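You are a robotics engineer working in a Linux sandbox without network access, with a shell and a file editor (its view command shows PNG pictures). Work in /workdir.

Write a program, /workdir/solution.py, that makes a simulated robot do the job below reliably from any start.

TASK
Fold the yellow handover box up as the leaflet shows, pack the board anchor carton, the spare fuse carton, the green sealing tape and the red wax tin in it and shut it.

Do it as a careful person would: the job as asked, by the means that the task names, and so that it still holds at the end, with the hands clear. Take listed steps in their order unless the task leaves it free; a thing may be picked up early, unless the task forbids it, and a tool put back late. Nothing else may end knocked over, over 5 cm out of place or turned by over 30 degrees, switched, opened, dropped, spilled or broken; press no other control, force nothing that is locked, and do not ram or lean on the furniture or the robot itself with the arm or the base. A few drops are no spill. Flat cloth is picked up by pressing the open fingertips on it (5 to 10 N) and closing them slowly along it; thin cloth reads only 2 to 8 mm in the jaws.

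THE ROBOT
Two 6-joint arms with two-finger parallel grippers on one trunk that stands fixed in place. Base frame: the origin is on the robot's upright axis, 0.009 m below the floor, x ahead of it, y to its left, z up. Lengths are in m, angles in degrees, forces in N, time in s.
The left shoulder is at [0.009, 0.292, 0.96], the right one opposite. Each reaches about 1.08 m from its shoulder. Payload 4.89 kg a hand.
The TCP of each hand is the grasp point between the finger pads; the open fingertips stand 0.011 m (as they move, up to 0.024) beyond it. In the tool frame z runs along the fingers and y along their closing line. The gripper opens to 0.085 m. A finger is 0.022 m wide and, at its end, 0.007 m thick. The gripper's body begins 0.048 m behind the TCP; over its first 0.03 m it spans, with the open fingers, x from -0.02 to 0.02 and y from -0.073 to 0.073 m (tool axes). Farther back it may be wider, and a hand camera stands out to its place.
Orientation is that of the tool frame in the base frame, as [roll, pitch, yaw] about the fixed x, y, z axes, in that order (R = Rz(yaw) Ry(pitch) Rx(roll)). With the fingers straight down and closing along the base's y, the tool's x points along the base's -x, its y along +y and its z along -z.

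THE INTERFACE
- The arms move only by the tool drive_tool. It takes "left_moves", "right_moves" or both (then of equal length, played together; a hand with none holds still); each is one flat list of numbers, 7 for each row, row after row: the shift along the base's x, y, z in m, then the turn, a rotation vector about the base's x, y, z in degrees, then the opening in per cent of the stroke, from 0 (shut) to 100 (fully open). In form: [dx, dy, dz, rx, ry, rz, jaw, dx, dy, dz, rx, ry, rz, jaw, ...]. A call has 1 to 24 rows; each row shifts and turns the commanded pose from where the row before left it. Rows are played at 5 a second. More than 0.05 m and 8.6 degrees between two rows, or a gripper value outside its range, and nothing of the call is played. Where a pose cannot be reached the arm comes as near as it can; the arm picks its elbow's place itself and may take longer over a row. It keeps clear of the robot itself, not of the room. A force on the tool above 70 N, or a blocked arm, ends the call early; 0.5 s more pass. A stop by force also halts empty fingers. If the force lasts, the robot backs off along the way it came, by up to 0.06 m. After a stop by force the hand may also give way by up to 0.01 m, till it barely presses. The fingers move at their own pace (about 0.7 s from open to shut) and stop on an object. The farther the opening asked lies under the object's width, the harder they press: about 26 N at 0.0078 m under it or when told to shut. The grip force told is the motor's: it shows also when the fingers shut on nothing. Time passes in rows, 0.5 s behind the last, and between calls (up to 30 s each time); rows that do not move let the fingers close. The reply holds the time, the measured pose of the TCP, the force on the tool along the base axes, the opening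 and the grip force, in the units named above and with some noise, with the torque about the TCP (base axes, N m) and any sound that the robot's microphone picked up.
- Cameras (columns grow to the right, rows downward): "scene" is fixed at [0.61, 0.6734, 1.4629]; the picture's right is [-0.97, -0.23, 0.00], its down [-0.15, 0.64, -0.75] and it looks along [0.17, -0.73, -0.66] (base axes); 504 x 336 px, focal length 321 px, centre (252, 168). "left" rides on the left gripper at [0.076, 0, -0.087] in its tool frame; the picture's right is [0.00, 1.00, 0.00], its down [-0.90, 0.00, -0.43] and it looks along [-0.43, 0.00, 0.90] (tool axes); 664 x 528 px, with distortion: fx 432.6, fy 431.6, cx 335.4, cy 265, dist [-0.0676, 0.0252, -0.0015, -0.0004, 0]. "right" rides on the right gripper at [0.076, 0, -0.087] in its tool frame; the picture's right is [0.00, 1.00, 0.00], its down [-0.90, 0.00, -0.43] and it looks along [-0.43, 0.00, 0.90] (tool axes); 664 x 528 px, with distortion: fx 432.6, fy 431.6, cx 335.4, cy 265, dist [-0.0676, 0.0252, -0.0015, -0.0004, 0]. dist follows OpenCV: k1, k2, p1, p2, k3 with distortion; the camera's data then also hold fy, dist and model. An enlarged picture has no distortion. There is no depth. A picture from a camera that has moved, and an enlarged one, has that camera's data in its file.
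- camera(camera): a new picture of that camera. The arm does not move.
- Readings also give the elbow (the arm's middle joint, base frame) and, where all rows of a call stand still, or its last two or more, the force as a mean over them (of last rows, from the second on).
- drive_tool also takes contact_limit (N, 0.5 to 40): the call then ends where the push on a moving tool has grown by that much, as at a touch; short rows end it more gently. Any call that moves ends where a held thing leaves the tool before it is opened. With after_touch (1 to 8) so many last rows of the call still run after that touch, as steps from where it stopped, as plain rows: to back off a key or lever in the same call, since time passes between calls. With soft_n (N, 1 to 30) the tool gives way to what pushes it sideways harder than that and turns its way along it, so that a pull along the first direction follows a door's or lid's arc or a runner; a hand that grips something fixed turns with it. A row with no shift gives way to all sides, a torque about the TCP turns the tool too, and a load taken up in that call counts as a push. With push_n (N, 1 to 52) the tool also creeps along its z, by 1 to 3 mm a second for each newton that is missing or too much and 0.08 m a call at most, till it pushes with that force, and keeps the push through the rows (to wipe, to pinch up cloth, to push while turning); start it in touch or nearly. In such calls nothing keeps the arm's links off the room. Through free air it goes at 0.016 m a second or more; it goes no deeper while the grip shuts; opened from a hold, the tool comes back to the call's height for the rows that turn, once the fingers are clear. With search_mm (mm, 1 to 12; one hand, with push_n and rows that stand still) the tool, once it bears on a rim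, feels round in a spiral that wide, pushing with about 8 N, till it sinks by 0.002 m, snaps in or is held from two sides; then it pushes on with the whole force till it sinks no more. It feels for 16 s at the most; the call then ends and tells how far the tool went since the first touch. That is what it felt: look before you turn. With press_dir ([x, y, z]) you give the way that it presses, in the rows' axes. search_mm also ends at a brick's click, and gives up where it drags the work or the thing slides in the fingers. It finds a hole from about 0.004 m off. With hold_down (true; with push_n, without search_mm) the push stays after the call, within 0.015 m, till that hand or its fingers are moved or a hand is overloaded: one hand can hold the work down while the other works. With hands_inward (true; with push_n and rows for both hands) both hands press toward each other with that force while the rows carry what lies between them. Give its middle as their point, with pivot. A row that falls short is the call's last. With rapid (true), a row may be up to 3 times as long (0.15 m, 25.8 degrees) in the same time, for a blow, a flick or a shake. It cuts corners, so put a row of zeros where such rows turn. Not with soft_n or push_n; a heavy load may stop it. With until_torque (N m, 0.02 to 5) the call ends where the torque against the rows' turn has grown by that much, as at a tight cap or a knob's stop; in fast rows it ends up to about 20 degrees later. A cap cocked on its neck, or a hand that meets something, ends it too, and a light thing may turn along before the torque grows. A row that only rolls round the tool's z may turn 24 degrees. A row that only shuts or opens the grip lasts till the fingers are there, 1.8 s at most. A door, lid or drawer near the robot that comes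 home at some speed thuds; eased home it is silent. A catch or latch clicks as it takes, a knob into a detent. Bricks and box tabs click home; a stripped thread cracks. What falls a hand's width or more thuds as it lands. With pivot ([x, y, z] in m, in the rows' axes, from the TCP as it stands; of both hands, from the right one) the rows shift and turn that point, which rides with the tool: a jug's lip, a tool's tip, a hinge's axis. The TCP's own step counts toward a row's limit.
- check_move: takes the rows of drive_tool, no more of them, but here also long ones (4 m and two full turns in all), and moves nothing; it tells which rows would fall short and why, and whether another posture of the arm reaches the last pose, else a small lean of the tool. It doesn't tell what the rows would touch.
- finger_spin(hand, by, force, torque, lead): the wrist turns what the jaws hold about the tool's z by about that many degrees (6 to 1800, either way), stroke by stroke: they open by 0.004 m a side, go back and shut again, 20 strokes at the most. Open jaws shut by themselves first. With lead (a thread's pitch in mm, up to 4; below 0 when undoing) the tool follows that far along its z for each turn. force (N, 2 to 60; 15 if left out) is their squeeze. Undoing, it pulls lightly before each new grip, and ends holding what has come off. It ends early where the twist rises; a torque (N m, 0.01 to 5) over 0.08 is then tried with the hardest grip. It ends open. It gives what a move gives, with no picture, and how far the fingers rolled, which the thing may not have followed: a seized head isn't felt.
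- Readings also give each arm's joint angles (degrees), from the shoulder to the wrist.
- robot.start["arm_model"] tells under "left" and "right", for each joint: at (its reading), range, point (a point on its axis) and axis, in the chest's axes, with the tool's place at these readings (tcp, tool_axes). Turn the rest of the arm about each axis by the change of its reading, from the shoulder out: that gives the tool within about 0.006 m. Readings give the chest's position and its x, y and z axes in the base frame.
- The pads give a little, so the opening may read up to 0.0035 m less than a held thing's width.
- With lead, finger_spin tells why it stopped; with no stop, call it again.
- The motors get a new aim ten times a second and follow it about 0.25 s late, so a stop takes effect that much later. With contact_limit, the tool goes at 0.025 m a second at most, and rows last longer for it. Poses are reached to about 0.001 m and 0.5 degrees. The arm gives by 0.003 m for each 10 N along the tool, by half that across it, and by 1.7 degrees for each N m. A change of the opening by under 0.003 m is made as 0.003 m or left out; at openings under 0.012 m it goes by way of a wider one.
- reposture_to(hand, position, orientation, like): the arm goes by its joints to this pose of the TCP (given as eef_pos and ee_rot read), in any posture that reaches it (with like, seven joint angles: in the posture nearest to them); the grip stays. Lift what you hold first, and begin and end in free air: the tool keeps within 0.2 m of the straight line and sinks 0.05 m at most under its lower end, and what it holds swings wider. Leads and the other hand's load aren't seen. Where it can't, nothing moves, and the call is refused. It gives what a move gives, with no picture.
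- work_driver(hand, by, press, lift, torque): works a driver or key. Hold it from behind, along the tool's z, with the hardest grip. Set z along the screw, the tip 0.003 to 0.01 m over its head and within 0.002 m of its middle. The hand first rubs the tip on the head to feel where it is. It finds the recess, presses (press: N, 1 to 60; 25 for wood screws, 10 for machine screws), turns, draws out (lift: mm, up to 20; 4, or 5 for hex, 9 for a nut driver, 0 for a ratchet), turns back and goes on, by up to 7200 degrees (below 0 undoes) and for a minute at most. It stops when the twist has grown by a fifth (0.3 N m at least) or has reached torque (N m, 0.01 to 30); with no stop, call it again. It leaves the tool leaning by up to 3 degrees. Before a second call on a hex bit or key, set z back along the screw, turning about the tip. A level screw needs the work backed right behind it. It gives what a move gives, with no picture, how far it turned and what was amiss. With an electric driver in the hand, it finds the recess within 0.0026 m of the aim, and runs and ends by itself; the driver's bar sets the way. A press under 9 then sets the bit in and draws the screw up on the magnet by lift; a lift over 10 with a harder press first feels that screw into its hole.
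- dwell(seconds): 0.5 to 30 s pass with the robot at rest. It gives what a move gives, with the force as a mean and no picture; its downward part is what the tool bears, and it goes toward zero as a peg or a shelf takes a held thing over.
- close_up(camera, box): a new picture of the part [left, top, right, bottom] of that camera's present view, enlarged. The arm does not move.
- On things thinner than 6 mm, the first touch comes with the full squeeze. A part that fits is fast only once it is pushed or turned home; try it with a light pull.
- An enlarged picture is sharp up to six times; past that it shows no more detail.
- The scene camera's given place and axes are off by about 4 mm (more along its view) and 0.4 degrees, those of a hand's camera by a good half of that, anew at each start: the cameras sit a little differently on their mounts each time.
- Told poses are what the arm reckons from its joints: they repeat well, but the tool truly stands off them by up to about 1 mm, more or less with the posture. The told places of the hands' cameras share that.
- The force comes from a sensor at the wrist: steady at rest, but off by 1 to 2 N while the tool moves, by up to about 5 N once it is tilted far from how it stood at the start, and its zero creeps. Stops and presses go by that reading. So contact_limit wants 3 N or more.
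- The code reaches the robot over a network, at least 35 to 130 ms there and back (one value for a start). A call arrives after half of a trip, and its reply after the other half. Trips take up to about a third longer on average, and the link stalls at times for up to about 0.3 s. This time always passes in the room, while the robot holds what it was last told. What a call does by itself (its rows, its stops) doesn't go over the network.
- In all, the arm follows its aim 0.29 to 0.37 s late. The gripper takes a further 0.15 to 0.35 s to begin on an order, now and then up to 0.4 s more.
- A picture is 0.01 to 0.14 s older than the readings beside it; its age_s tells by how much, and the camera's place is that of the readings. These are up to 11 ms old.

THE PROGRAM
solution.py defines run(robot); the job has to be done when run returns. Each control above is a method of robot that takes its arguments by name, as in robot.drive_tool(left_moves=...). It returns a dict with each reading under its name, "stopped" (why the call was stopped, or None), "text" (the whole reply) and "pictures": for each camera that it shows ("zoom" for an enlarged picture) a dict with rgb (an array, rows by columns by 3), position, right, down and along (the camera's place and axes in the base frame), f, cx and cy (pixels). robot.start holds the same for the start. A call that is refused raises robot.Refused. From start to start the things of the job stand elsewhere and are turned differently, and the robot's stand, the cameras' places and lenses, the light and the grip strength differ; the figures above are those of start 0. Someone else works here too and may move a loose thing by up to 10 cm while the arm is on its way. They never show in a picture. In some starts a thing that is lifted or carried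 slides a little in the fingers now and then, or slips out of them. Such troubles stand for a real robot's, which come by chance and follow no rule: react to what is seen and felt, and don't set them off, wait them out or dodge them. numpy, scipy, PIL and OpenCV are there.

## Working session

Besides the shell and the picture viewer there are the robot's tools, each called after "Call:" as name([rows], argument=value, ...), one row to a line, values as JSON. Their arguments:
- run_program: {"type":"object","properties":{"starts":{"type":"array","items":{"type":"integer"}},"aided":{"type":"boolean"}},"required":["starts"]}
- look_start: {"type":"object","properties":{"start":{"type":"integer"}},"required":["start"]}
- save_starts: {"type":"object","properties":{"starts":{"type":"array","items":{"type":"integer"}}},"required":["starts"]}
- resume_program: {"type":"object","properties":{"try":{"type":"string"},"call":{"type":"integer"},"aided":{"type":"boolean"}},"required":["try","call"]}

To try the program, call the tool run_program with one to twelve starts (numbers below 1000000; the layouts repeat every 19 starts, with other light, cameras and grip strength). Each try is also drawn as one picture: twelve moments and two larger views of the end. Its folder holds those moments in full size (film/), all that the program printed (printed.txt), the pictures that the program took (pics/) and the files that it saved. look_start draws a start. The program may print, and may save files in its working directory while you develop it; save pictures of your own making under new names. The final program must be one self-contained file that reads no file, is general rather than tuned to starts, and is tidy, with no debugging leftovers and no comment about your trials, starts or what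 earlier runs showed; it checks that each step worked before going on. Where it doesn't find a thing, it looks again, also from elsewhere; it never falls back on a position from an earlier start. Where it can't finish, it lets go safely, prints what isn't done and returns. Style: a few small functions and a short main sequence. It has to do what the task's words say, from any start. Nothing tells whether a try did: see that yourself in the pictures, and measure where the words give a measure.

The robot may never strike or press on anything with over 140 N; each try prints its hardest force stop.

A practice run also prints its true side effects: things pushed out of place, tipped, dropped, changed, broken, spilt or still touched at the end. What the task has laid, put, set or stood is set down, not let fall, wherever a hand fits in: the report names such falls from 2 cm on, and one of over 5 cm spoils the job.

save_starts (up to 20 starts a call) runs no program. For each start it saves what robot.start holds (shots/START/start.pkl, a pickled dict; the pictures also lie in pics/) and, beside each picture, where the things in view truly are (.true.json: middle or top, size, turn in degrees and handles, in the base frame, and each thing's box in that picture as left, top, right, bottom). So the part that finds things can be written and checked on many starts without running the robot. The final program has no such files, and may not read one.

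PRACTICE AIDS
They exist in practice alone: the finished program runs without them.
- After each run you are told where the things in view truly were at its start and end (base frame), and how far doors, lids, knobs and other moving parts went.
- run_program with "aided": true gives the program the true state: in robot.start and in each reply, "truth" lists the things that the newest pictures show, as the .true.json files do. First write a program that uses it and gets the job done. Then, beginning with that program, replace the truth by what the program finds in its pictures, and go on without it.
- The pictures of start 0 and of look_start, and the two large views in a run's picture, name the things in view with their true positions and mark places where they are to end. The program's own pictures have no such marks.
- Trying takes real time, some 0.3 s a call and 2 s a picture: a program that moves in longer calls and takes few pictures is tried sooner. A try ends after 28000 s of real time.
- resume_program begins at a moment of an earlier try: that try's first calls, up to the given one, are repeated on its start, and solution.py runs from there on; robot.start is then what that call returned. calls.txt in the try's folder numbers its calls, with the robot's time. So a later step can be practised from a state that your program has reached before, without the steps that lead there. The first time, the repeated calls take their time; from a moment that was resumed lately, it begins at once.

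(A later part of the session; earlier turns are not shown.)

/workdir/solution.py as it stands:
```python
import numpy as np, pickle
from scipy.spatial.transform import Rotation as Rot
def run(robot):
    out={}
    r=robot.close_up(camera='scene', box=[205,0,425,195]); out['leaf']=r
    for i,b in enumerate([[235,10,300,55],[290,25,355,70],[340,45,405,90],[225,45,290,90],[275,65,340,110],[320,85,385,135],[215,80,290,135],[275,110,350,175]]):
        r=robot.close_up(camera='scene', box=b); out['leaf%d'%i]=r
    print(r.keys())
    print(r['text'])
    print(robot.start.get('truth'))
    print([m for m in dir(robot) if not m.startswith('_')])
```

Call:
run_program(starts=[7], aided=true)

```text
start 7: the program ran to its end; ended at 1 s after 9 calls; force stops 0; side effects: none; picture: runs/002_start7/film.png
truly, at the start (base frame, m): yellow handover box middle [0.736, 0.188, 0.739], turned 10.0 degrees; board anchor carton middle [0.86, -0.182, 0.76], turned -172.0 degrees; yellow handover box inside top [0.735, 0.189, 0.741], turned 10.0 degrees; spare fuse carton middle [0.942, -0.078, 0.76], turned -166.0 degrees; green sealing tape middle [0.844, -0.097, 0.759], turned -169.0 degrees; red wax tin middle [0.958, -0.163, 0.76], turned -169.0 degrees; yellow handover box lid middle [0.695, 0.426, 0.739], turned to 0.0 degrees (shut 90.0, open 0.0); yellow handover box back wall middle [0.715, 0.309, 0.739], turned to -0.0 degrees (shut 90.0, open 0.0); yellow handover box left lid wing middle [0.588, 0.411, 0.739], turned to 0.0 degrees (shut 90.0, open 0.0); yellow handover box left back ear middle [0.599, 0.289, 0.739], turned to 0.0 degrees (shut 90.0, open 0.0); yellow handover box right lid wing middle [0.801, 0.447, 0.739], turned to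 0.0 degrees (shut 90.0, open 0.0); yellow handover box lid flap middle [0.676, 0.537, 0.739], turned to 0.0 degrees (shut 90.0, open 0.0); yellow handover box right back ear middle [0.831, 0.328, 0.739], turned to 0.0 degrees (shut 90.0, open 0.0); yellow handover box left front ear middle [0.64, 0.047, 0.739], turned to -0.0 degrees (shut 90.0, open 0.0); yellow handover box left side middle [0.619, 0.168, 0.739], turned to 0.0 degrees (shut 90.0, open 0.0); yellow handover box inner wall middle [0.766, 0.008, 0.739], turned to -0.0 degrees (shut 90.0, open 0.0)
truly, at the end (base frame, m): yellow handover box middle [0.736, 0.188, 0.739], turned 10.0 degrees; board anchor carton middle [0.86, -0.182, 0.76], turned -172.0 degrees; yellow handover box inside top [0.735, 0.189, 0.741], turned 10.0 degrees; spare fuse carton middle [0.942, -0.078, 0.76], turned -166.0 degrees; green sealing tape middle [0.844, -0.097, 0.759], turned -169.0 degrees; red wax tin middle [0.958, -0.163, 0.76], turned -169.0 degrees; yellow handover box lid middle [0.695, 0.426, 0.739], turned to 0.0 degrees (shut 90.0, open 0.0); yellow handover box back wall middle [0.715, 0.309, 0.739], turned to -0.0 degrees (shut 90.0, open 0.0); yellow handover box left lid wing middle [0.588, 0.411, 0.739], turned to 0.0 degrees (shut 90.0, open 0.0); yellow handover box left back ear middle [0.599, 0.289, 0.739], turned to 0.0 degrees (shut 90.0, open 0.0); yellow handover box right lid wing middle [0.801, 0.447, 0.739], turned to 0.0 degrees (shut 90.0, open 0.0); yellow handover box lid flap middle [0.676, 0.537, 0.739], turned to 0.0 degrees (shut 90.0, open 0.0); yellow handover box right back ear middle [0.831, 0.328, 0.739], turned to 0.0 degrees (shut 90.0, open 0.0); yellow handover box left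 front ear middle [0.64, 0.047, 0.739], turned to -0.0 degrees (shut 90.0, open 0.0); yellow handover box left side middle [0.619, 0.168, 0.739], turned to 0.0 degrees (shut 90.0, open 0.0); yellow handover box inner wall middle [0.766, 0.008, 0.739], turned to -0.0 degrees (shut 90.0, open 0.0)
truly, parts that move: yellow handover box lid turns from 90 (shut) to 0 (open) degrees: 0 at the start, 0 to 0 on the way, 0 at the end; yellow handover box back wall turns from 90 (shut) to 0 (open) degrees: -0 at the start, -0 to -0 on the way, -0 at the end; yellow handover box left lid wing turns from 90 (shut) to 0 (open) degrees: 0 at the start, 0 to 0 on the way, 0 at the end; yellow handover box left back ear turns from 90 (shut) to 0 (open) degrees: 0 at the start, 0 to 0 on the way, 0 at the end; yellow handover box right lid wing turns from 90 (shut) to 0 (open) degrees: 0 at the start, 0 to 0 on the way, 0 at the end; yellow handover box lid flap turns from 90 (shut) to 0 (open) degrees: 0 at the start, 0 to 0 on the way, 0 at the end; yellow handover box right back ear turns from 90 (shut) to 0 (open) degrees: 0 at the start, 0 to 0 on the way, 0 at the end; yellow handover box left front ear turns from 90 (shut) to 0 (open) degrees: -0 at the start, -0 to -0 on the way, -0 at the end
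0.77]}, {'name': 'green sealing tape', 'centre': [0.844, -0.097, 0.759], 'size': [0.05, 0.05, 0.019], 'yaw': -169.0, 'tilt': 0, 'foot_top_z': [0.75, 0.769]}, {'name': 'red wax tin', 'centre': [0.958, -0.163, 0.76], 'size': [0.052, 0.052, 0.02], 'yaw': -169.0, 'tilt': 0, 'foot_top_z': [0.75, 0.77]}, {'name': 'yellow handover box lid', 'centre': [0.695, 0.426, 0.739], 'moves': 'turns', 'axis': [0.99, 0.17, 0.0], 'pivot': [0.711, 0.335, 0.739], 'now': 0.0, 'shut_open': [90.0, 0.0]}, {'name': 'yellow handover box back wall', 'centre': [0.715, 0.309, 0.739], 'moves': 'turns', 'axis': [0.99, 0.17, 0.0], 'pivot': [0.72, 0.283, 0.739], 'now': -0.0, 'shut_open': [90.0, 0.0]}, {'name': 'yellow handover box left lid wing', 'centre': [0.588, 0.411, 0.739], 'handles': [[0.57, 0.42, 0.739]], 'moves': 'turns', 'axis': [-0.17, 0.99, 0.0], 'pivot': [0.609, 0.411, 0.739], 'now': 0.0, 'shut_open': [90.0, 0.0]}, {'name': 'yellow handover box left back ear', 'centre': [0.599, 0.289, 0.739], 'handles': [[0.605, 0.313, 0.739]], 'moves': 'turns', 'axis': [0.99, 0.17, 0.0], 'pivot': [0.603, 0.26, 0.739], 'now': 0.0, 'shut_open': [90.0, 0.0]}, {'name': 'yellow handover box right lid wing', 'centre': [0.801, 0.447, 0.739], 'handles': [[0.815, 0.462, 0.739]], 'moves': 'turns', 'axis': [0.17, -0.99, 0.0], 'pivot': [0.781, 0.44, 0.739], 'now': 0.0, 'shut_open': [90.0, 0.0]}, {'name': 'yellow handover box lid flap', 'centre': [0.676, 0.537, 0.739], 'handles': [[0.674, 0.552, 0.739]], 'moves': 'turns', 'axis': [0.99, 0.17, 0.0], 'pivot': [0.68, 0.516, 0.739], 'now': 0.0, 'shut_open': [90.0, 0.0]}, {'name': 'yellow handover box right back ear', 'centre': [0.831, 0.328, 0.739], 'handles': [[0.823, 0.35, 0.739]], 'moves': 'turns', 'axis': [0.99, 0.17, 0.0], 'pivot': [0.837, 0.3, 0.739], 'now': 0.0, 'shut_open':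 [90.0, 0.0]}, {'name': 'yellow handover box left front ear', 'centre': [0.64, 0.047, 0.739], 'handles': [[0.654, 0.027, 0.739]], 'moves': 'turns', 'axis': [-0.99, -0.17, 0.0], 'pivot': [0.634, 0.076, 0.739], 'now': -0.0, 'shut_open': [90.0, 0.0]}, {'name': 'yellow handover box left side', 'centre': [0.619, 0.168, 0.739], 'moves': 'turns', 'axis': [-0.17, 0.99, 0.0], 'pivot': [0.646, 0.172, 0.739], 'now': 0.0, 'shut_open': [90.0, 0.0]}, {'name': 'yellow handover box inner wall', 'centre': [0.766, 0.008, 0.739], 'handles': [[0.769, -0.01, 0.739]], 'moves': 'turns', 'axis': [-0.99, -0.17, 0.0], 'pivot': [0.762, 0.034, 0.739], 'now': -0.0, 'shut_open': [90.0, 0.0]}]
['Refused', 'start']
```

```bash
cd /workdir; ls runs/002_start7 runs/002_start7/pics runs/002_start7/film; cat runs/002_start7/calls.txt; head -c 1500 runs/002_start7/printed.txt; python3 -c "
from PIL import Image
import glob
for f in sorted(glob.glob('runs/002_start7/*/*.png')): print(f, Image.open(f).size)"
```

```text
runs/002_start7:
calls.txt
film
film.png
pics
printed.txt
solution.py

runs/002_start7/film:
00_0s.png
01_0s.png
02_0s.png
03_0s.png
04_0s.png
05_0s.png
06_1s.png
07_1s.png
08_1s.png
09_1s.png
10_1s.png
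11_1s.png

runs/002_start7/pics:
000_left.json
000_left.png
000_right.json
000_right.png
000_scene.json
000_scene.png
001_zoom.json
001_zoom.png
002_zoom.json
002_zoom.png
003_zoom.json
003_zoom.png
004_zoom.json
004_zoom.png
005_zoom.json
005_zoom.png
006_zoom.json
006_zoom.png
007_zoom.json
007_zoom.png
008_zoom.json
008_zoom.png
009_zoom.json
009_zoom.png
1 0.1 s close_up
2 0.1 s close_up
3 0.2 s close_up
4 0.3 s close_up
5 0.3 s close_up
6 0.4 s close_up
7 0.5 s close_up
8 0.6 s close_up
9 0.6 s close_up
dict_keys(['stopped', 'text', '5.17 times; it has an f, cx and cy of its own', 'truth', 'pictures'])
5.17 times; it has an f, cx and cy of its own
[{'name': 'yellow handover box', 'centre': [0.736, 0.188, 0.739], 'size': [0.183, 0.193, 0.003], 'yaw': 10.0, 'tilt': 0, 'foot_top_z': [0.738, 0.741]}, {'name': 'board anchor carton', 'centre': [0.86, -0.182, 0.76], 'size': [0.075, 0.046, 0.021], 'yaw': -172.0, 'tilt': 0, 'foot_top_z': [0.75, 0.771]}, {'name': 'yellow handover box inside', 'top': [0.735, 0.189, 0.741], 'size': [0.156, 0.156], 'yaw': 10.0}, {'name': 'spare fuse carton', 'centre': [0.942, -0.078, 0.76], 'size': [0.068, 0.042, 0.02], 'yaw': -166.0, 'tilt': 0, 'foot_top_z': [0.75, 0.77]}, {'name': 'green sealing tape', 'centre': [0.844, -0.097, 0.759], 'size': [0.05, 0.05, 0.019], 'yaw': -169.0, 'tilt': 0, 'foot_top_z': [0.75, 0.769]}, {'name': 'red wax tin', 'centre': [0.958, -0.163, 0.76], 'size': [0.052, 0.052, 0.02], 'yaw': -169.0, 'tilt': 0, 'foot_top_z': [0.75, 0.77]}, {'name': 'yellow handover box lid', 'centre': [0.695, 0.426, 0.739], 'moves': 'turns', 'axis': [0.99, 0.17, 0.0], 'pivot': [0.711, 0.335, 0.739], 'now': 0.0, 'shut_open': [90.0, 0.0]}, {'name': 'yellow handover box back wall', 'centre': [0.715, 0.309, 0.739], 'moves': 'turns', 'axis': [0.99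, 0.17, 0.0], 'pivot': [0.72, 0.283, 0.739], 'now': -0.0, 'shut_open': [90.0, 0.0]}, {'name': 'yellow handover box left lid wing', 'centre': [0.588, 0.411, 0.739], 'handles': [[0.57, 0.42, 0.739]], 'moves': 'turnruns/002_start7/film/00_0s.png (640, 400)
runs/002_start7/film/01_0s.png (640, 400)
runs/002_start7/film/02_0s.png (640, 400)
runs/002_start7/film/03_0s.png (640, 400)
runs/002_start7/film/04_0s.png (640, 400)
runs/002_start7/film/05_0s.png (640, 400)
runs/002_start7/film/06_1s.png (640, 400)
runs/002_start7/film/07_1s.png (640, 400)
runs/002_start7/film/08_1s.png (640, 400)
runs/002_start7/film/09_1s.png (640, 400)
runs/002_start7/film/10_1s.png (640, 400)
runs/002_start7/film/11_1s.png (640, 400)
runs/002_start7/pics/000_left.png (664, 528)
runs/002_start7/pics/000_right.png (664, 528)
runs/002_start7/pics/000_scene.png (504, 336)
runs/002_start7/pics/001_zoom.png (504, 336)
runs/002_start7/pics/002_zoom.png (504, 336)
runs/002_start7/pics/003_zoom.png (504, 336)
runs/002_start7/pics/004_zoom.png (504, 336)
runs/002_start7/pics/005_zoom.png (504, 336)
runs/002_start7/pics/006_zoom.png (504, 336)
runs/002_start7/pics/007_zoom.png (504, 336)
runs/002_start7/pics/008_zoom.png (504, 336)
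runs/002_start7/pics/009_zoom.png (504, 336)
```

View /workdir/runs/002_start7/film.png

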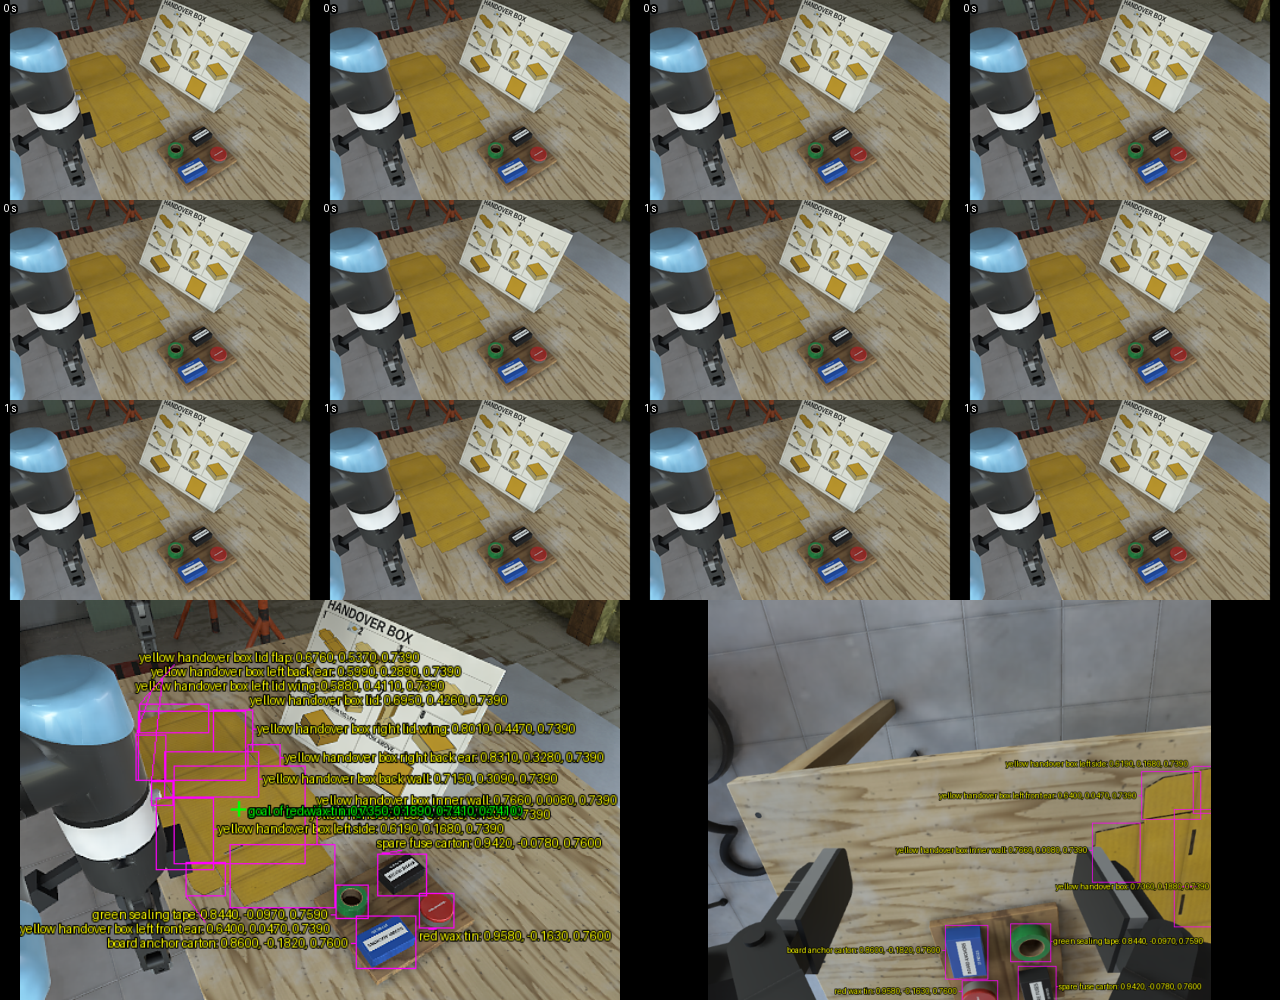

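```bash
cd /workdir; cat > mont.py <<'EOF'
import sys
from PIL import Image, ImageDraw
def mont(files,out,cols=3,scale=1.0):
    ims=[Image.open(f).convert('RGB') for f in files]
    w=max(i.width for i in ims); h=max(i.height for i in ims)
    w=int(w*scale);h=int(h*scale)
    W=Image.new('RGB',(w*cols,h*((len(ims)+cols-1)//cols)))
    for k,(im,f) in enumerate(zip(ims,files)):
        im=im.resize((int(im.width*scale),int(im.height*scale)),Image.LANCZOS)
        ImageDraw.Draw(im).text((3,3),f.split('/')[-1],fill=(0,255,255))
        W.paste(im,((k%cols)*w,(k//cols)*h))
    W.save(out)
if __name__=='__main__':
    mont(sys.argv[4:],sys.argv[1],int(sys.argv[2]),float(sys.argv[3]))
EOF
python3 mont.py tmp/m.png 3 1 runs/002_start7/pics/00[1-9]_zoom.png
```

```text
(no output)
```

View /workdir/tmp/m.png

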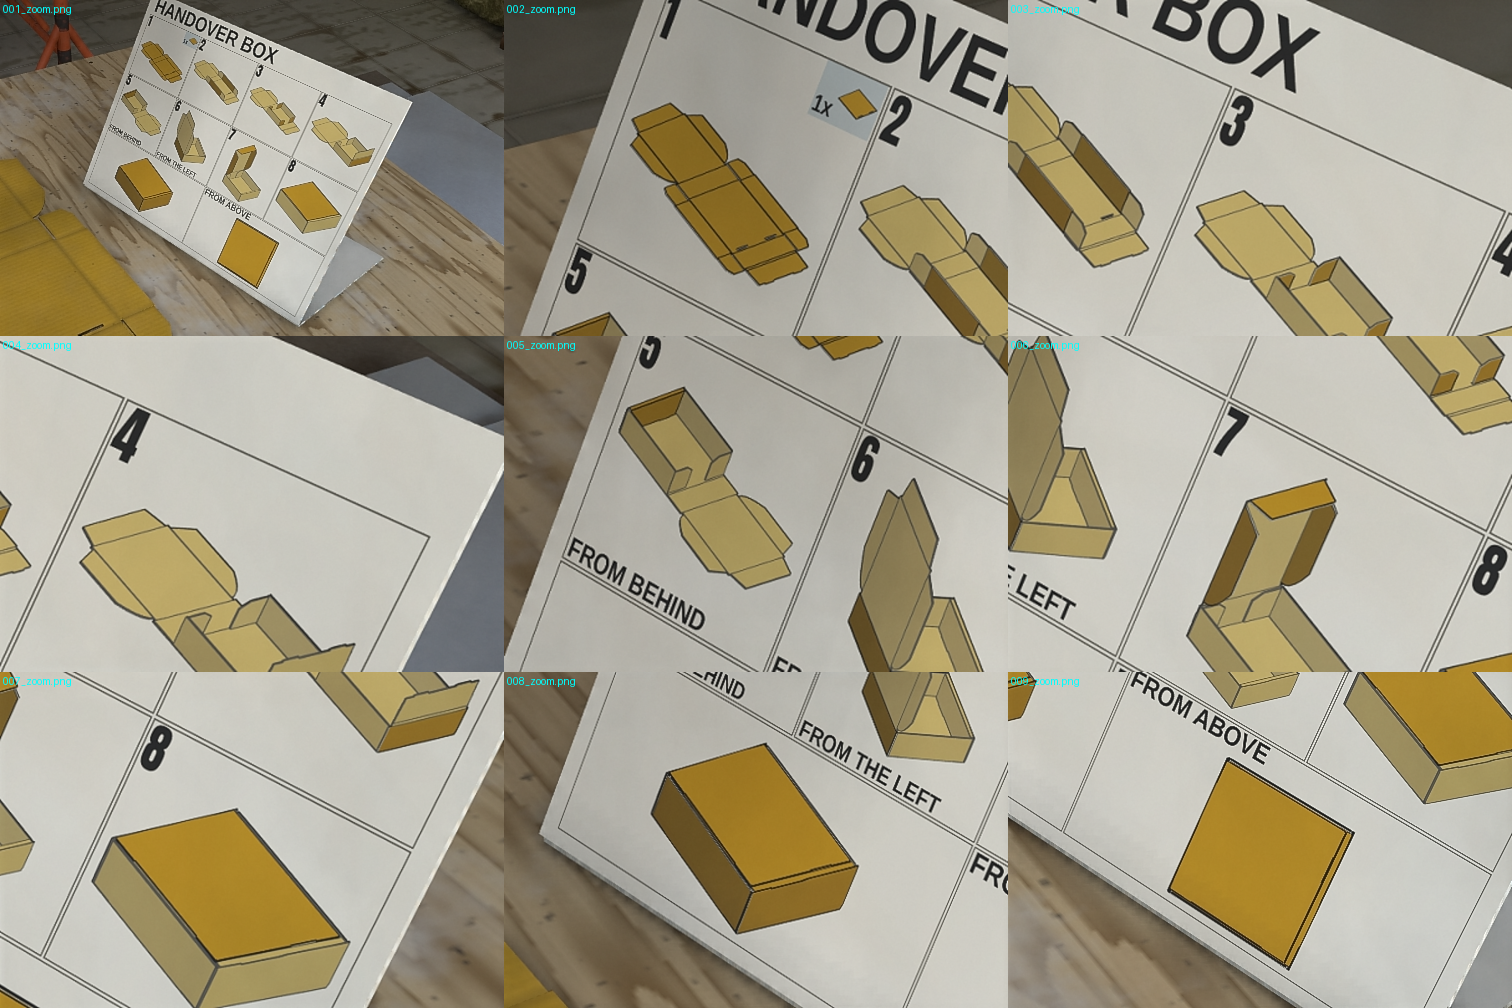

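```bash
cd /workdir; cat > geo.py <<'EOF'
import json,numpy as np,collections
acc=collections.defaultdict(list)
for i in range(19):
    d={}
    for c in ['scene','left','right']:
        for x in json.load(open(f'shots/{i}/pics/000_{c}.true.json'))['things']: d[x['name']]=x
    b=d['yellow handover box']; c=np.array(b['centre'])
    # yaw from centre-line parts
    P=[c[:2]]
    for n in ['back wall','front wall','wall top','inner wall','lid','lid flap']:
        x=d.get('yellow handover box '+n)
        if x: P+= [x['pivot'][:2],x['centre'][:2]]
    P=np.array(P); m=P.mean(0); u=np.linalg.svd(P-m)[2][0]; u*=np.sign(u[1])
    R=np.array([[u[1],u[0],0],[-u[0],u[1],0],[0,0,1]])
    for n,x in d.items():
        if 'pivot' in x:
            acc[n[20:],'pivot'].append(R.T@(np.array(x['pivot'])-c))
            acc[n[20:],'centre'].append(R.T@(np.array(x['centre'])-c))
            if 'handles' in x: acc[n[20:],'h'].append(R.T@(np.array(x['handles'][0])-c))
    it=np.mean([d[n]['centre'] for n in ['board anchor carton','spare fuse carton','green sealing tape','red wax tin']],0)
    print(i,c,round(np.degrees(np.arctan2(-u[0],u[1])),1),'bearing',round(np.degrees(np.arctan2(c[1],c[0])),1),'board in box frame',(R.T@(it-c)).round(3), 'r',np.hypot(c[0],c[1]).round(3))
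for k in sorted(acc): print(k,len(acc[k]),(np.mean(acc[k],0)*1000).round(1),(np.std(acc[k],0)*1000).round(1))
EOF
python3 geo.py
```

```text
0 [ 0.763 -0.014  0.755] -22.3 bearing -1.1 board in box frame [ 0.122 -0.36   0.021] r 0.763
1 [0.822 0.123 0.743] -18.8 bearing 8.5 board in box frame [ 0.15  -0.379  0.02 ] r 0.831
2 [0.821 0.29  0.738] 2.4 bearing 19.5 board in box frame [ 0.103 -0.409  0.02 ] r 0.871
3 [0.778 0.196 0.75 ] 13.3 bearing 14.1 board in box frame [ 0.025 -0.338  0.021] r 0.802
4 [0.793 0.205 0.751] 8.9 bearing 14.5 board in box frame [-0.045 -0.329  0.02 ] r 0.819
5 [0.765 0.382 0.755] 29.2 bearing 26.5 board in box frame [-0.21  -0.491  0.021] r 0.855
6 [0.728 0.342 0.755] 5.8 bearing 25.2 board in box frame [ 0.031 -0.398  0.021] r 0.804
7 [0.736 0.188 0.739] 9.7 bearing 14.3 board in box frame [ 0.109 -0.341  0.021] r 0.76
8 [0.783 0.084 0.755] -17.9 bearing 6.1 board in box frame [ 0.117 -0.364  0.02 ] r 0.787
9 [0.735 0.304 0.746] -16.1 bearing 22.5 board in box frame [ 0.164 -0.36   0.021] r 0.795
10 [0.832 0.186 0.739] 10.2 bearing 12.6 board in box frame [-0.046 -0.314  0.02 ] r 0.853
11 [0.766 0.308 0.748] 20.4 bearing 21.9 board in box frame [-0.08  -0.417  0.02 ] r 0.826
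12 [0.778 0.253 0.75 ] 24.2 bearing 18.0 board in box frame [-0.17  -0.413  0.02 ] r 0.818
13 [0.797 0.029 0.741] 0.9 bearing 2.1 board in box frame [ 0.033 -0.414  0.021] r 0.798
14 [ 0.825 -0.033  0.746] 4.6 bearing -2.3 board in box frame [-0.03 -0.35  0.02] r 0.826
15 [0.78  0.358 0.752] 8.1 bearing 24.7 board in box frame [ 0.029 -0.466  0.02 ] r 0.858
16 [0.734 0.382 0.746] 1.5 bearing 27.5 board in box frame [ 0.094 -0.415  0.02 ] r 0.827
17 [0.81  0.142 0.749] -11.0 bearing 9.9 board in box frame [ 0.188 -0.42   0.02 ] r 0.822
18 [0.713 0.386 0.753] 20.1 bearing 28.4 board in box frame [-0.026 -0.483  0.021] r 0.811
('back wall', 'centre') 19 [ -0.  123.3   0. ] [0.3 0.4 0. ]
('back wall', 'pivot') 19 [ 0.1 96.7  0. ] [0.3 0.5 0. ]
('front wall', 'centre') 18 [   0.  -123.2    0. ] [0.4 0.4 0. ]
('front wall', 'pivot') 18 [  0.  -96.5   0. ] [0.4 0.5 0. ]
('inner wall', 'centre') 14 [  -0.  -182.4    0. ] [0.4 0.4 0. ]
('inner wall', 'h') 14 [  -0.  -200.5    0. ] [0.4 0.4 0. ]
('inner wall', 'pivot') 14 [   0.  -156.3    0. ] [0.3 0.4 0. ]
('left back ear', 'centre') 19 [-118.   122.7    0. ] [0.4 0.4 0. ]
('left back ear', 'h') 19 [-107.5  145.3    0. ] [0.4 0.5 0. ]
('left back ear', 'pivot') 19 [-118.8   93.4    0. ] [0.3 0.5 0. ]
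('left front ear', 'centre') 18 [-118.  -122.5    0. ] [0.3 0.5 0. ]
('left front ear', 'h') 18 [-107.4 -145.1    0. ] [0.3 0.5 0. ]
('left front ear', 'pivot') 18 [-118.8  -93.1    0. ] [0.4 0.4 0. ]
('left lid wing', 'centre') 15 [-107.9  244.9    0. ] [0.5 0.4 0. ]
('left lid wing', 'h') 15 [-124.   257.1    0. ] [0.5 0.4 0. ]
('left lid wing', 'pivot') 15 [-87.  241.4   0. ] [0.5 0.4 0. ]
('left side', 'centre') 19 [-118.2    0.2    0. ] [0.3 0.3 0. ]
('left side', 'pivot') 19 [-91.6   0.1   0. ] [0.3 0.4 0. ]
('lid', 'centre') 9 [  0.  241.3   0. ] [0.4 0.3 0. ]
('lid', 'pivot') 9 [-1.000e-01  1.497e+02  0.000e+00] [0.4 0.6 0. ]
('lid flap', 'centre') 2 [-3.000e-01  3.544e+02  0.000e+00] [0.2 0.3 0. ]
('lid flap', 'h') 2 [  0.  369.4   0. ] [0.  0.1 0. ]
('lid flap', 'pivot') 2 [ -0.4 332.6   0. ] [0.3 0.1 0. ]
('right back ear', 'centre') 5 [118.2 122.4   0. ] [0.6 0.7 0. ]
('right back ear', 'h') 5 [113.8 145.1   0. ] [0.6 0.5 0. ]
('right back ear', 'pivot') 5 [118.7  93.2   0. ] [0.4 0.4 0. ]
('right front ear', 'centre') 3 [ 117.8 -122.     0. ] [0.2 0.1 0. ]
('right front ear', 'h') 3 [ 113.9 -144.9    0. ] [0.3 0.3 0. ]
('right front ear', 'pivot') 3 [118.4 -92.8   0. ] [0.2 0.2 0. ]
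('right lid wing', 'centre') 2 [107.7 244.6   0. ] [0.1 0.2 0. ]
('right lid wing', 'h') 2 [123.9 257.    0. ] [0.  0.1 0. ]
('right lid wing', 'pivot') 2 [ 87.  241.3   0. ] [0.4 0.4 0. ]
('right side', 'centre') 7 [118.3   0.2   0. ] [0.6 0.5 0. ]
('right side', 'pivot') 7 [91.5  0.4  0. ] [0.3 0.3 0. ]
('wall top', 'centre') 15 [ 1.000e-01 -1.531e+02  0.000e+00] [0.4 0.4 0. ]
('wall top', 'pivot') 15 [   0.  -149.5    0. ] [0.4 0.5 0. ]
```

View /workdir/tmp/all1.png

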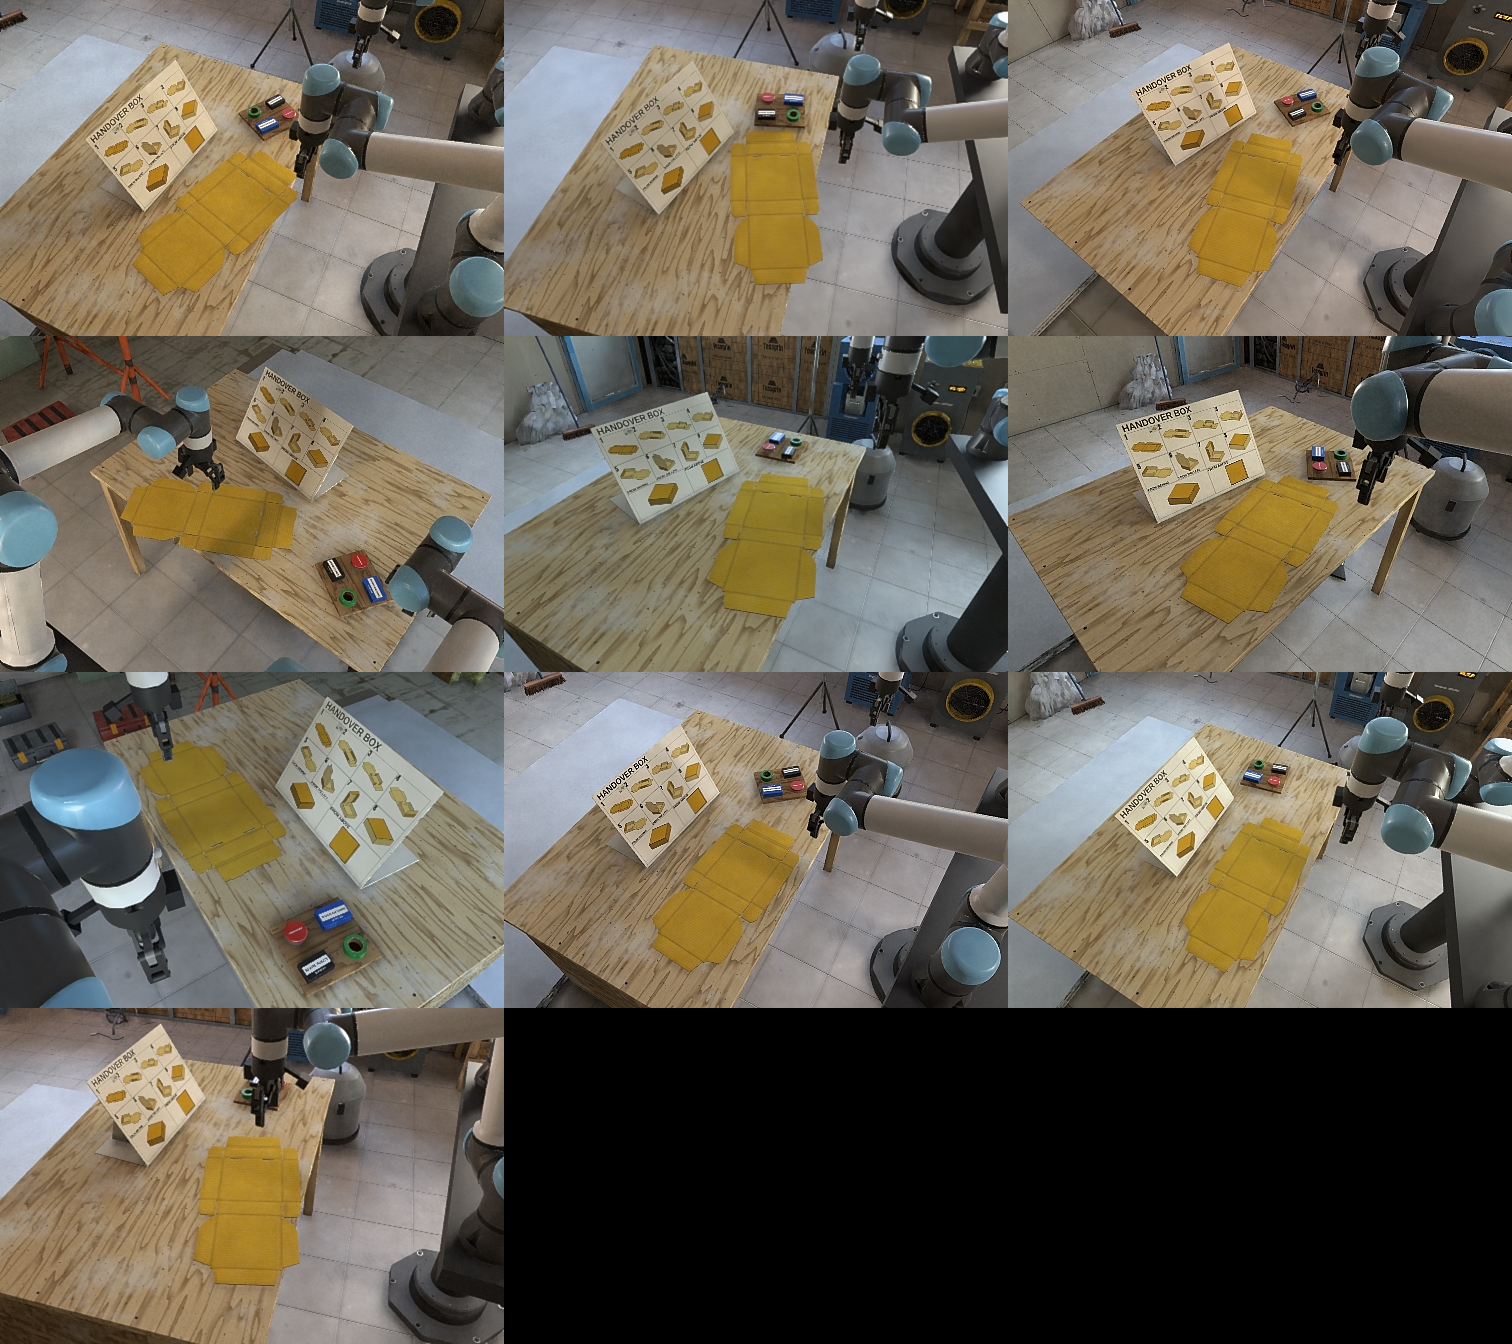

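```bash
cd /workdir; mkdir -p dev; cat > dev/lib.py <<'EOF'
import numpy as np, pickle, time, cv2
from scipy.spatial.transform import Rotation as Rot

def unit(v):
    v=np.asarray(v,float); return v/np.linalg.norm(v)
def frame(z,y):
    z=unit(z); y=np.asarray(y,float); y=unit(y-z*(y@z)); return np.column_stack([np.cross(y,z),y,z])
def rot(axis,deg): return Rot.from_rotvec(unit(axis)*np.radians(deg)).as_matrix()
X,Y,Z=np.eye(3)
class Dev:
    def __init__(s,robot):
        s.robot=robot; s.r=robot.start; s.cmd={}; s.jaw={}; s.truth={}
        if 'left_eef_pos' not in s.r: s.r=robot.dwell(seconds=0.5)
        for h in ('left','right'):
            s.cmd[h]=s.pose(h); s.jaw[h]=min(100,max(0,s.r[h+'_opening']/0.085*100))
        s.note(robot.start); s.n=0
    def note(s,r):
        for t in r.get('truth') or []: s.truth[t['name'].replace('yellow handover box','').strip() or 'box']=t
    def pose(s,h): return np.array(s.r[h+'_eef_pos']),Rot.from_euler('xyz',s.r[h+'_ee_rot'],degrees=True).as_matrix()
    def force(s,h): return np.array(s.r[h+'_contact_force'])
    def go(s,step=0.04,turn=8.0,log=False,**kw):
        """kw left/right: list of (p,R,jaw) waypoints"""
        paths={h:kw.pop(h) for h in ('left','right') if h in kw}
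        paths={h:([p] if isinstance(p,tuple) else p) for h,p in paths.items() if p is not None}
        rows={h:[] for h in paths}; cur={h:(s.cmd[h][0],s.cmd[h][1],s.jaw[h]) for h in paths}; ends={h:[] for h in paths}
        for k in range(max(len(p) for p in paths.values())):
            seg={}; n=1
            for h,p in paths.items():
                p1,R1,j1=p[min(k,len(p)-1)]; p0,R0,j0=cur[h]
                p1=p0 if p1 is None else np.asarray(p1,float); R1=R0 if R1 is None else R1; j1=j0 if j1 is None else j1
                rv=Rot.from_matrix(R1@R0.T).as_rotvec(degrees=True)
                n=max(n,int(np.ceil(np.linalg.norm(p1-p0)/step-1e-6)),int(np.ceil(np.linalg.norm(rv)/turn-1e-6)))
                seg[h]=(p0,R0,j0,p1-p0,rv,j1); cur[h]=(p1,R1,j1)
            for h,(p0,R0,j0,d,rv,j1) in seg.items():
                for i in range(1,n+1):
                    j=j0+(j1-j0)*i/n
                    rows[h].append([*(d/n),*(rv/n),float(np.clip(j,0,100))]); ends[h].append((p0+d*i/n,Rot.from_rotvec(rv*i/n,degrees=True).as_matrix()@R0,j))
        N=len(next(iter(rows.values())))
        for a in range(0,N,24):
            args={h+'_moves':[float(v) for r in rows[h][a:a+24] for v in r] for h in rows}
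            s.r=s.robot.drive_tool(**args,**kw); s.n+=1; s.note(s.r)
            extra=[l for l in s.r['text'].split('\n') if not l.startswith(('left_','right_','chest','time_s'))]
            if extra: print('  call',s.n,'>>',' | '.join(extra)[:300])
            for h in rows:
                e=ends[h][min(a+24,N)-1]; s.cmd[h]=e[:2]; s.jaw[h]=e[2]
            if s.r['stopped']:
                for h in rows: s.cmd[h]=s.pose(h)
                break
        if log:
            for h in rows: s.show(h)
        return s.r
    def show(s,h,tag=''):
        p,R=s.pose(h); B=getattr(s,'B',(np.zeros(3),np.eye(3)))
        print(tag,s.n,'t%.1f'%s.r['time_s'],h[0],'p',(B[1].T@(p-B[0])*1000).round(1),'err',(B[1].T@(p-s.cmd[h][0])*1000).round(1),'%.1fdeg'%np.degrees(Rot.from_matrix(R@s.cmd[h][1].T).magnitude()),'F',(B[1].T@s.force(h)).round(1),'T',(B[1].T@np.array(s.r[h+'_wrist_torque'])).round(2),'op',round(s.r[h+'_opening']*1000,1),s.r[h+'_grip_force'])
    def dwell(s,t=0.5):
        s.r=s.robot.dwell(seconds=t); s.n+=1; s.note(s.r); return s.r
    def cam(s,c):
        r=s.robot.camera(camera=c); s.n+=1; s.note(r); return r['pictures'][c]
    def zoom(s,c,box):
        r=s.robot.close_up(camera=c,box=[int(b) for b in box]); s.n+=1; s.note(r); return r['pictures']['zoom']
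    def truebox(s):
        b=s.truth['box']; c=np.array(b['centre']); c[2]-=0.0014
        return c,rot(Z,b['yaw'])
    def angles(s,tag=''):
        b=s.truth['box']
        print(tag,'box',b['centre'],b['yaw'],b['tilt'],{''.join(w[0] for w in k.split()):t['now'] for k,t in s.truth.items() if 'now' in t and abs(t['now'])>0.5})
CAM_POS=np.array([0.076,0,-0.087]); CAM_ALONG=unit([-0.43,0,0.903])
def cam_pose(eye,target,right):
    """tool pose that puts the camera at eye, looking at target"""
    C=frame(np.asarray(target,float)-eye,right); T=frame(CAM_ALONG,Y); R=C@T.T
    return np.asarray(eye,float)-R@CAM_POS,R
EOF
cat > mk.sh <<'EOF'
#!/bin/bash
cat "$@" > /workdir/solution.py; python3 -m py_compile /workdir/solution.py
EOF
chmod +x mk.sh
cat > dev/e1.py <<'EOF'
def run(robot):
    d=Dev(robot); c,B=d.truebox(); d.B=(c,B)
    W=lambda *p: c+B@np.array(p)
    t0=time.time()
    for e,t in [((-0.10,-0.10,0.32),(0.06,-0.10,0)),((-0.10,0.22,0.32),(0.06,0.22,0))]:
        p,R=cam_pose(W(*e),W(*t),B[:,1])
        r=d.go(left=(p,R,100),log=True); print(r.keys(), r['pictures'].keys(), time.time()-t0)
        d.cam('left')
        for b in [(100,0,400,240),(300,0,600,240),(100,200,400,440),(300,200,600,440)]: d.zoom('left',b)
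        print(time.time()-t0)
    # look at the right gripper
    P=np.array([0.55,-0.25,1.0])
    d.go(right=(P,frame(-Z,X),100),log=True)
    p,R=cam_pose(P+[0,0.42,0.05],P+[0,0,0.12],X)
    print(R)
    d.go(left=[(W(-0.15,0.1,0.3),None,100),(p,R,100)],log=True)
    for j in (100,50,0):
        d.go(right=(None,None,j),log=True); d.cam('left'); d.zoom('left',(232,130,432,290))
    d.go(right=(P,frame(-Z,Y),0),log=True); d.cam('left');d.cam('scene')
    print(time.time()-t0)
EOF
./mk.sh dev/lib.py dev/e1.py
```

```text
(no output)
```

Call:
run_program(starts=[7], aided=true)

```text
start 7: the program ran to its end; ended at 21 s after 26 calls; force stops 0; side effects: none; picture: runs/003_start7/film.png
truly, at the start (base frame, m): yellow handover box middle [0.736, 0.188, 0.739], turned 10.0 degrees; board anchor carton middle [0.86, -0.182, 0.76], turned -172.0 degrees; yellow handover box inside top [0.735, 0.189, 0.741], turned 10.0 degrees; spare fuse carton middle [0.942, -0.078, 0.76], turned -166.0 degrees; green sealing tape middle [0.844, -0.097, 0.759], turned -169.0 degrees; red wax tin middle [0.958, -0.163, 0.76], turned -169.0 degrees; yellow handover box lid middle [0.695, 0.426, 0.739], turned to 0.0 degrees (shut 90.0, open 0.0); yellow handover box back wall middle [0.715, 0.309, 0.739], turned to -0.0 degrees (shut 90.0, open 0.0); yellow handover box left lid wing middle [0.588, 0.411, 0.739], turned to 0.0 degrees (shut 90.0, open 0.0); yellow handover box left back ear middle [0.599, 0.289, 0.739], turned to 0.0 degrees (shut 90.0, open 0.0); yellow handover box right lid wing middle [0.801, 0.447, 0.739], turned to 0.0 degrees (shut 90.0, open 0.0); yellow handover box lid flap middle [0.676, 0.537, 0.739], turned to 0.0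 degrees (shut 90.0, open 0.0); yellow handover box right back ear middle [0.831, 0.328, 0.739], turned to 0.0 degrees (shut 90.0, open 0.0); yellow handover box left front ear middle [0.64, 0.047, 0.739], turned to -0.0 degrees (shut 90.0, open 0.0); yellow handover box left side middle [0.619, 0.168, 0.739], turned to 0.0 degrees (shut 90.0, open 0.0); yellow handover box inner wall middle [0.766, 0.008, 0.739], turned to -0.0 degrees (shut 90.0, open 0.0)
truly, at the end (base frame, m): yellow handover box middle [0.736, 0.188, 0.739], turned 10.0 degrees; board anchor carton middle [0.86, -0.182, 0.76], turned -172.0 degrees; yellow handover box inside top [0.735, 0.189, 0.741], turned 10.0 degrees; spare fuse carton middle [0.942, -0.078, 0.76], turned -166.0 degrees; green sealing tape middle [0.844, -0.097, 0.759], turned -169.0 degrees; red wax tin middle [0.958, -0.163, 0.76], turned -169.0 degrees; yellow handover box left front ear middle [0.64, 0.047, 0.739], turned to -0.0 degrees (shut 90.0, open 0.0); yellow handover box left side middle [0.619, 0.168, 0.739], turned to 0.0 degrees (shut 90.0, open 0.0); yellow handover box front wall middle [0.756, 0.066, 0.739], turned to -0.0 degrees (shut 90.0, open 0.0); yellow handover box wall top middle [0.761, 0.037, 0.739], turned to -0.0 degrees (shut 90.0, open 0.0); yellow handover box inner wall middle [0.766, 0.008, 0.739], turned to -0.0 degrees (shut 90.0, open 0.0); yellow handover box left back ear middle [0.599, 0.289, 0.739], turned to 0.0 degrees (shut 90.0, open 0.0)
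truly, parts that move: yellow handover box lid turns from 90 (shut) to 0 (open) degrees: 0 at the start, 0 to 0 on the way, 0 at the end; yellow handover box back wall turns from 90 (shut) to 0 (open) degrees: -0 at the start, -0 to -0 on the way, -0 at the end; yellow handover box left lid wing turns from 90 (shut) to 0 (open) degrees: 0 at the start, 0 to 0 on the way, 0 at the end; yellow handover box left back ear turns from 90 (shut) to 0 (open) degrees: 0 at the start, 0 to 0 on the way, 0 at the end; yellow handover box right lid wing turns from 90 (shut) to 0 (open) degrees: 0 at the start, 0 to 0 on the way, 0 at the end; yellow handover box lid flap turns from 90 (shut) to 0 (open) degrees: 0 at the start, 0 to 0 on the way, 0 at the end; yellow handover box right back ear turns from 90 (shut) to 0 (open) degrees: 0 at the start, 0 to 0 on the way, 0 at the end; yellow handover box left front ear turns from 90 (shut) to 0 (open) degrees: -0 at the start, -0 to -0 on the way, -0 at the end
.01  0.06  0.  ] op 85.2 0.1
dict_keys(['stopped', 'text', 'time_s', 'left_eef_pos', 'left_ee_rot', 'left_contact_force', 'left_wrist_torque', 'left_opening', 'left_grip_force', 'left_joint angles', 'left_elbow', 'right_eef_pos', 'right_ee_rot', 'right_contact_force', 'right_wrist_torque', 'right_opening', 'right_grip_force', 'right_joint angles', 'right_elbow', "left joints allow a turn about the tool's z of", 'chest position', 'chest axes', 'truth', 'pictures']) dict_keys([]) 1.8069946765899658
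4.719752550125122
  call 7 >> left joints allow a turn about the tool's z of: [170.0, -170.0]
 7 t5.0 l p [-22.  220.8 234.8] err [0.3 0.8 0.3] 0.3deg F [-0.2 -0.4  0.4] T [ 0.06 -0.03  0.  ] op 85.2 0.1
dict_keys(['stopped', 'text', 'time_s', 'left_eef_pos', 'left_ee_rot', 'left_contact_force', 'left_wrist_torque', 'left_opening', 'left_grip_force', 'left_joint angles', 'left_elbow', 'right_eef_pos', 'right_ee_rot', 'right_contact_force', 'right_wrist_torque', 'right_opening', 'right_grip_force', 'right_joint angles', 'right_elbow', "left joints allow a turn about the tool's z of", 'chest position', 'chest axes', 'truth', 'pictures']) dict_keys([]) 6.415149211883545
9.391766786575317
  call 13 >> right joints allow a turn about the tool's z of: [80.0, -270.0]
 13 t8.4 r p [-259.4 -399.2  262.7] err [-0.1 -0.2  0.3] 0.4deg F [-0.4  0.4 -0.3] T [-0.07 -0.06  0.  ] op 85.2 0.1
[[ 0.          1.          0.        ]
 [ 0.27565452  0.         -0.96125678]
 [-0.96125678  0.         -0.27565452]]
  call 14 >> left joints allow a turn about the tool's z of: [80.0, -270.0]
 14 t13.1 l p [-204.1  -88.5  361.1] err [ 0.4 -0.1 -0.4] 0.1deg F [ 2.5  1.3 -0.5] T [ 0.01  0.1  -0.19] op 85.2 0.0
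  call 15 >> right joints allow a turn about the tool's z of: [80.0, -270.0]
 15 t14.0 r p [-259.5 -399.2  262.5] err [-0.2 -0.2  0.1] 0.2deg F [-0.4  0.7 -0.3] T [-0.11 -0.05 -0.01] op 85.2 0.1
  call 18 >> right joints allow a turn about the tool's z of: [80.0, -270.0]
 18 t15.8 r p [-259.4 -399.2  262.5] err [-0.1 -0.2  0.1] 0.2deg F [-0.5  0.6 -0.8] T [-0.1  -0.05 -0.01] op 42.4 0.0
  call 21 >> right joints allow a turn about the tool's z of: [80.0, -270.0]
 21 t17.5 r p [-259.4 -399.2  262.5] err [-0.1 -0.2  0.1] 0.2deg F [-0.8  0.6 -0.6] T [-0.11 -0.1  -0.01] op 0.0 33.6
  call 24 >> right joints allow a turn about the tool's z of: [170.0, -180.0]
 24 t20.7 r p [-259.4 -399.3  261.7] err [-0.2 -0.3 -0.7] 0.2deg F [-0.5  0.5 -0.4] T [-0.08 -0.05 -0.01] op 0.0 33.5
29.0759596824646
```

```bash
cd /workdir; ls runs/003_start7/pics/*.png | xargs -n1 basename | tr '\n' ' '; cat > dev/vis.py <<'EOF'
import json,numpy as np,cv2
from PIL import Image
def load(f):
    c=json.load(open(f.replace('.png','.json'))); c={k:(np.array(v) if isinstance(v,list) else v) for k,v in c.items()}
    c['rgb']=np.array(Image.open(f).convert('RGB')); return c
def proj(c,P):
    d=np.asarray(P,float)-c['position']; z=d@c['along']; x=d@c['right']/z; y=d@c['down']/z
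    if 'dist' in c:
        k1,k2,p1,p2,k3=c['dist']; r=x*x+y*y; g=1+k1*r+k2*r*r+k3*r**3
        x,y=x*g+2*p1*x*y+p2*(r+2*x*x),y*g+p1*(r+2*y*y)+2*p2*x*y
    return np.stack([c['cx']+c['f']*x,c['cy']+c.get('fy',c['f'])*y],-1)
def rect(c,o,B,xs,ys,z=0):
    X,Y=np.meshgrid(xs,ys,indexing='ij'); P=o+X[...,None]*B[:,0]+Y[...,None]*B[:,1]+z*B[:,2]
    uv=(proj(c,P)-0.5).astype(np.float32)
    return cv2.remap(c['rgb'],uv[...,0],uv[...,1],cv2.INTER_CUBIC)
EOF
python3 - <<'EOF'
import sys; sys.path.insert(0,'dev')
from vis import *
from lib import rot,Z
o=np.array([0.736,0.188,0.7405]);B=rot(Z,9.7)
xs=np.arange(-0.16,0.16,0.0004);ys=np.arange(-0.22,0.39,0.0004)
acc=np.zeros((len(xs),len(ys),3),np.uint8)
for f in ['001_left','006_left','009_zoom','010_zoom','007_zoom','008_zoom','004_zoom','005_zoom','002_zoom','003_zoom']:
    im=rect(load(f'runs/003_start7/pics/{f}.png'),o,B,xs,ys)
    m=cv2.erode((im.sum(-1)>0).astype(np.uint8),np.ones((7,7)))>0
    if f=='006_left': m&=(ys>0.06)[None]
    acc[m]=im[m]
for y in range(-200,400,20):
    u=int((y/1000+0.22)/0.0004); cv2.line(acc,(u,0),(u,8),(0,0,255)); cv2.putText(acc,str(y),(u-12,20),0,0.35,(0,0,255))
for x in range(-140,160,20):
    u=int((x/1000+0.16)/0.0004); cv2.line(acc,(0,u),(8,u),(0,0,255)); cv2.putText(acc,str(x),(10,u+3),0,0.35,(0,0,255))
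Image.fromarray(acc).save('tmp/rect.png')
EOF
python3 mont.py tmp/m.png 3 0.8 runs/003_start7/pics/01[1-7]_*.png
```

```text
000_left.png 000_right.png 000_scene.png 002_left.png 003_zoom.png 004_zoom.png 005_zoom.png 006_zoom.png 008_left.png 010_zoom.png 011_zoom.png 012_zoom.png 013_zoom.png 018_left.png 019_zoom.png 021_left.png 022_zoom.png 024_left.png 025_zoom.png 028_left.png 029_scene.png Traceback (most recent call last):
  File "<stdin>", line 8, in <module>
  File "/workdir/dev/vis.py", line 4, in load
    c=json.load(open(f.replace('.png','.json'))); c={k:(np.array(v) if isinstance(v,list) else v) for k,v in c.items()}
                ~~~~^^^^^^^^^^^^^^^^^^^^^^^^^^^
FileNotFoundError: [Errno 2] No such file or directory: 'runs/003_start7/pics/001_left.json'
```

View /workdir/tmp/rect.png

```text
The path /workdir/tmp/rect.png does not exist. Please provide a valid path.
```

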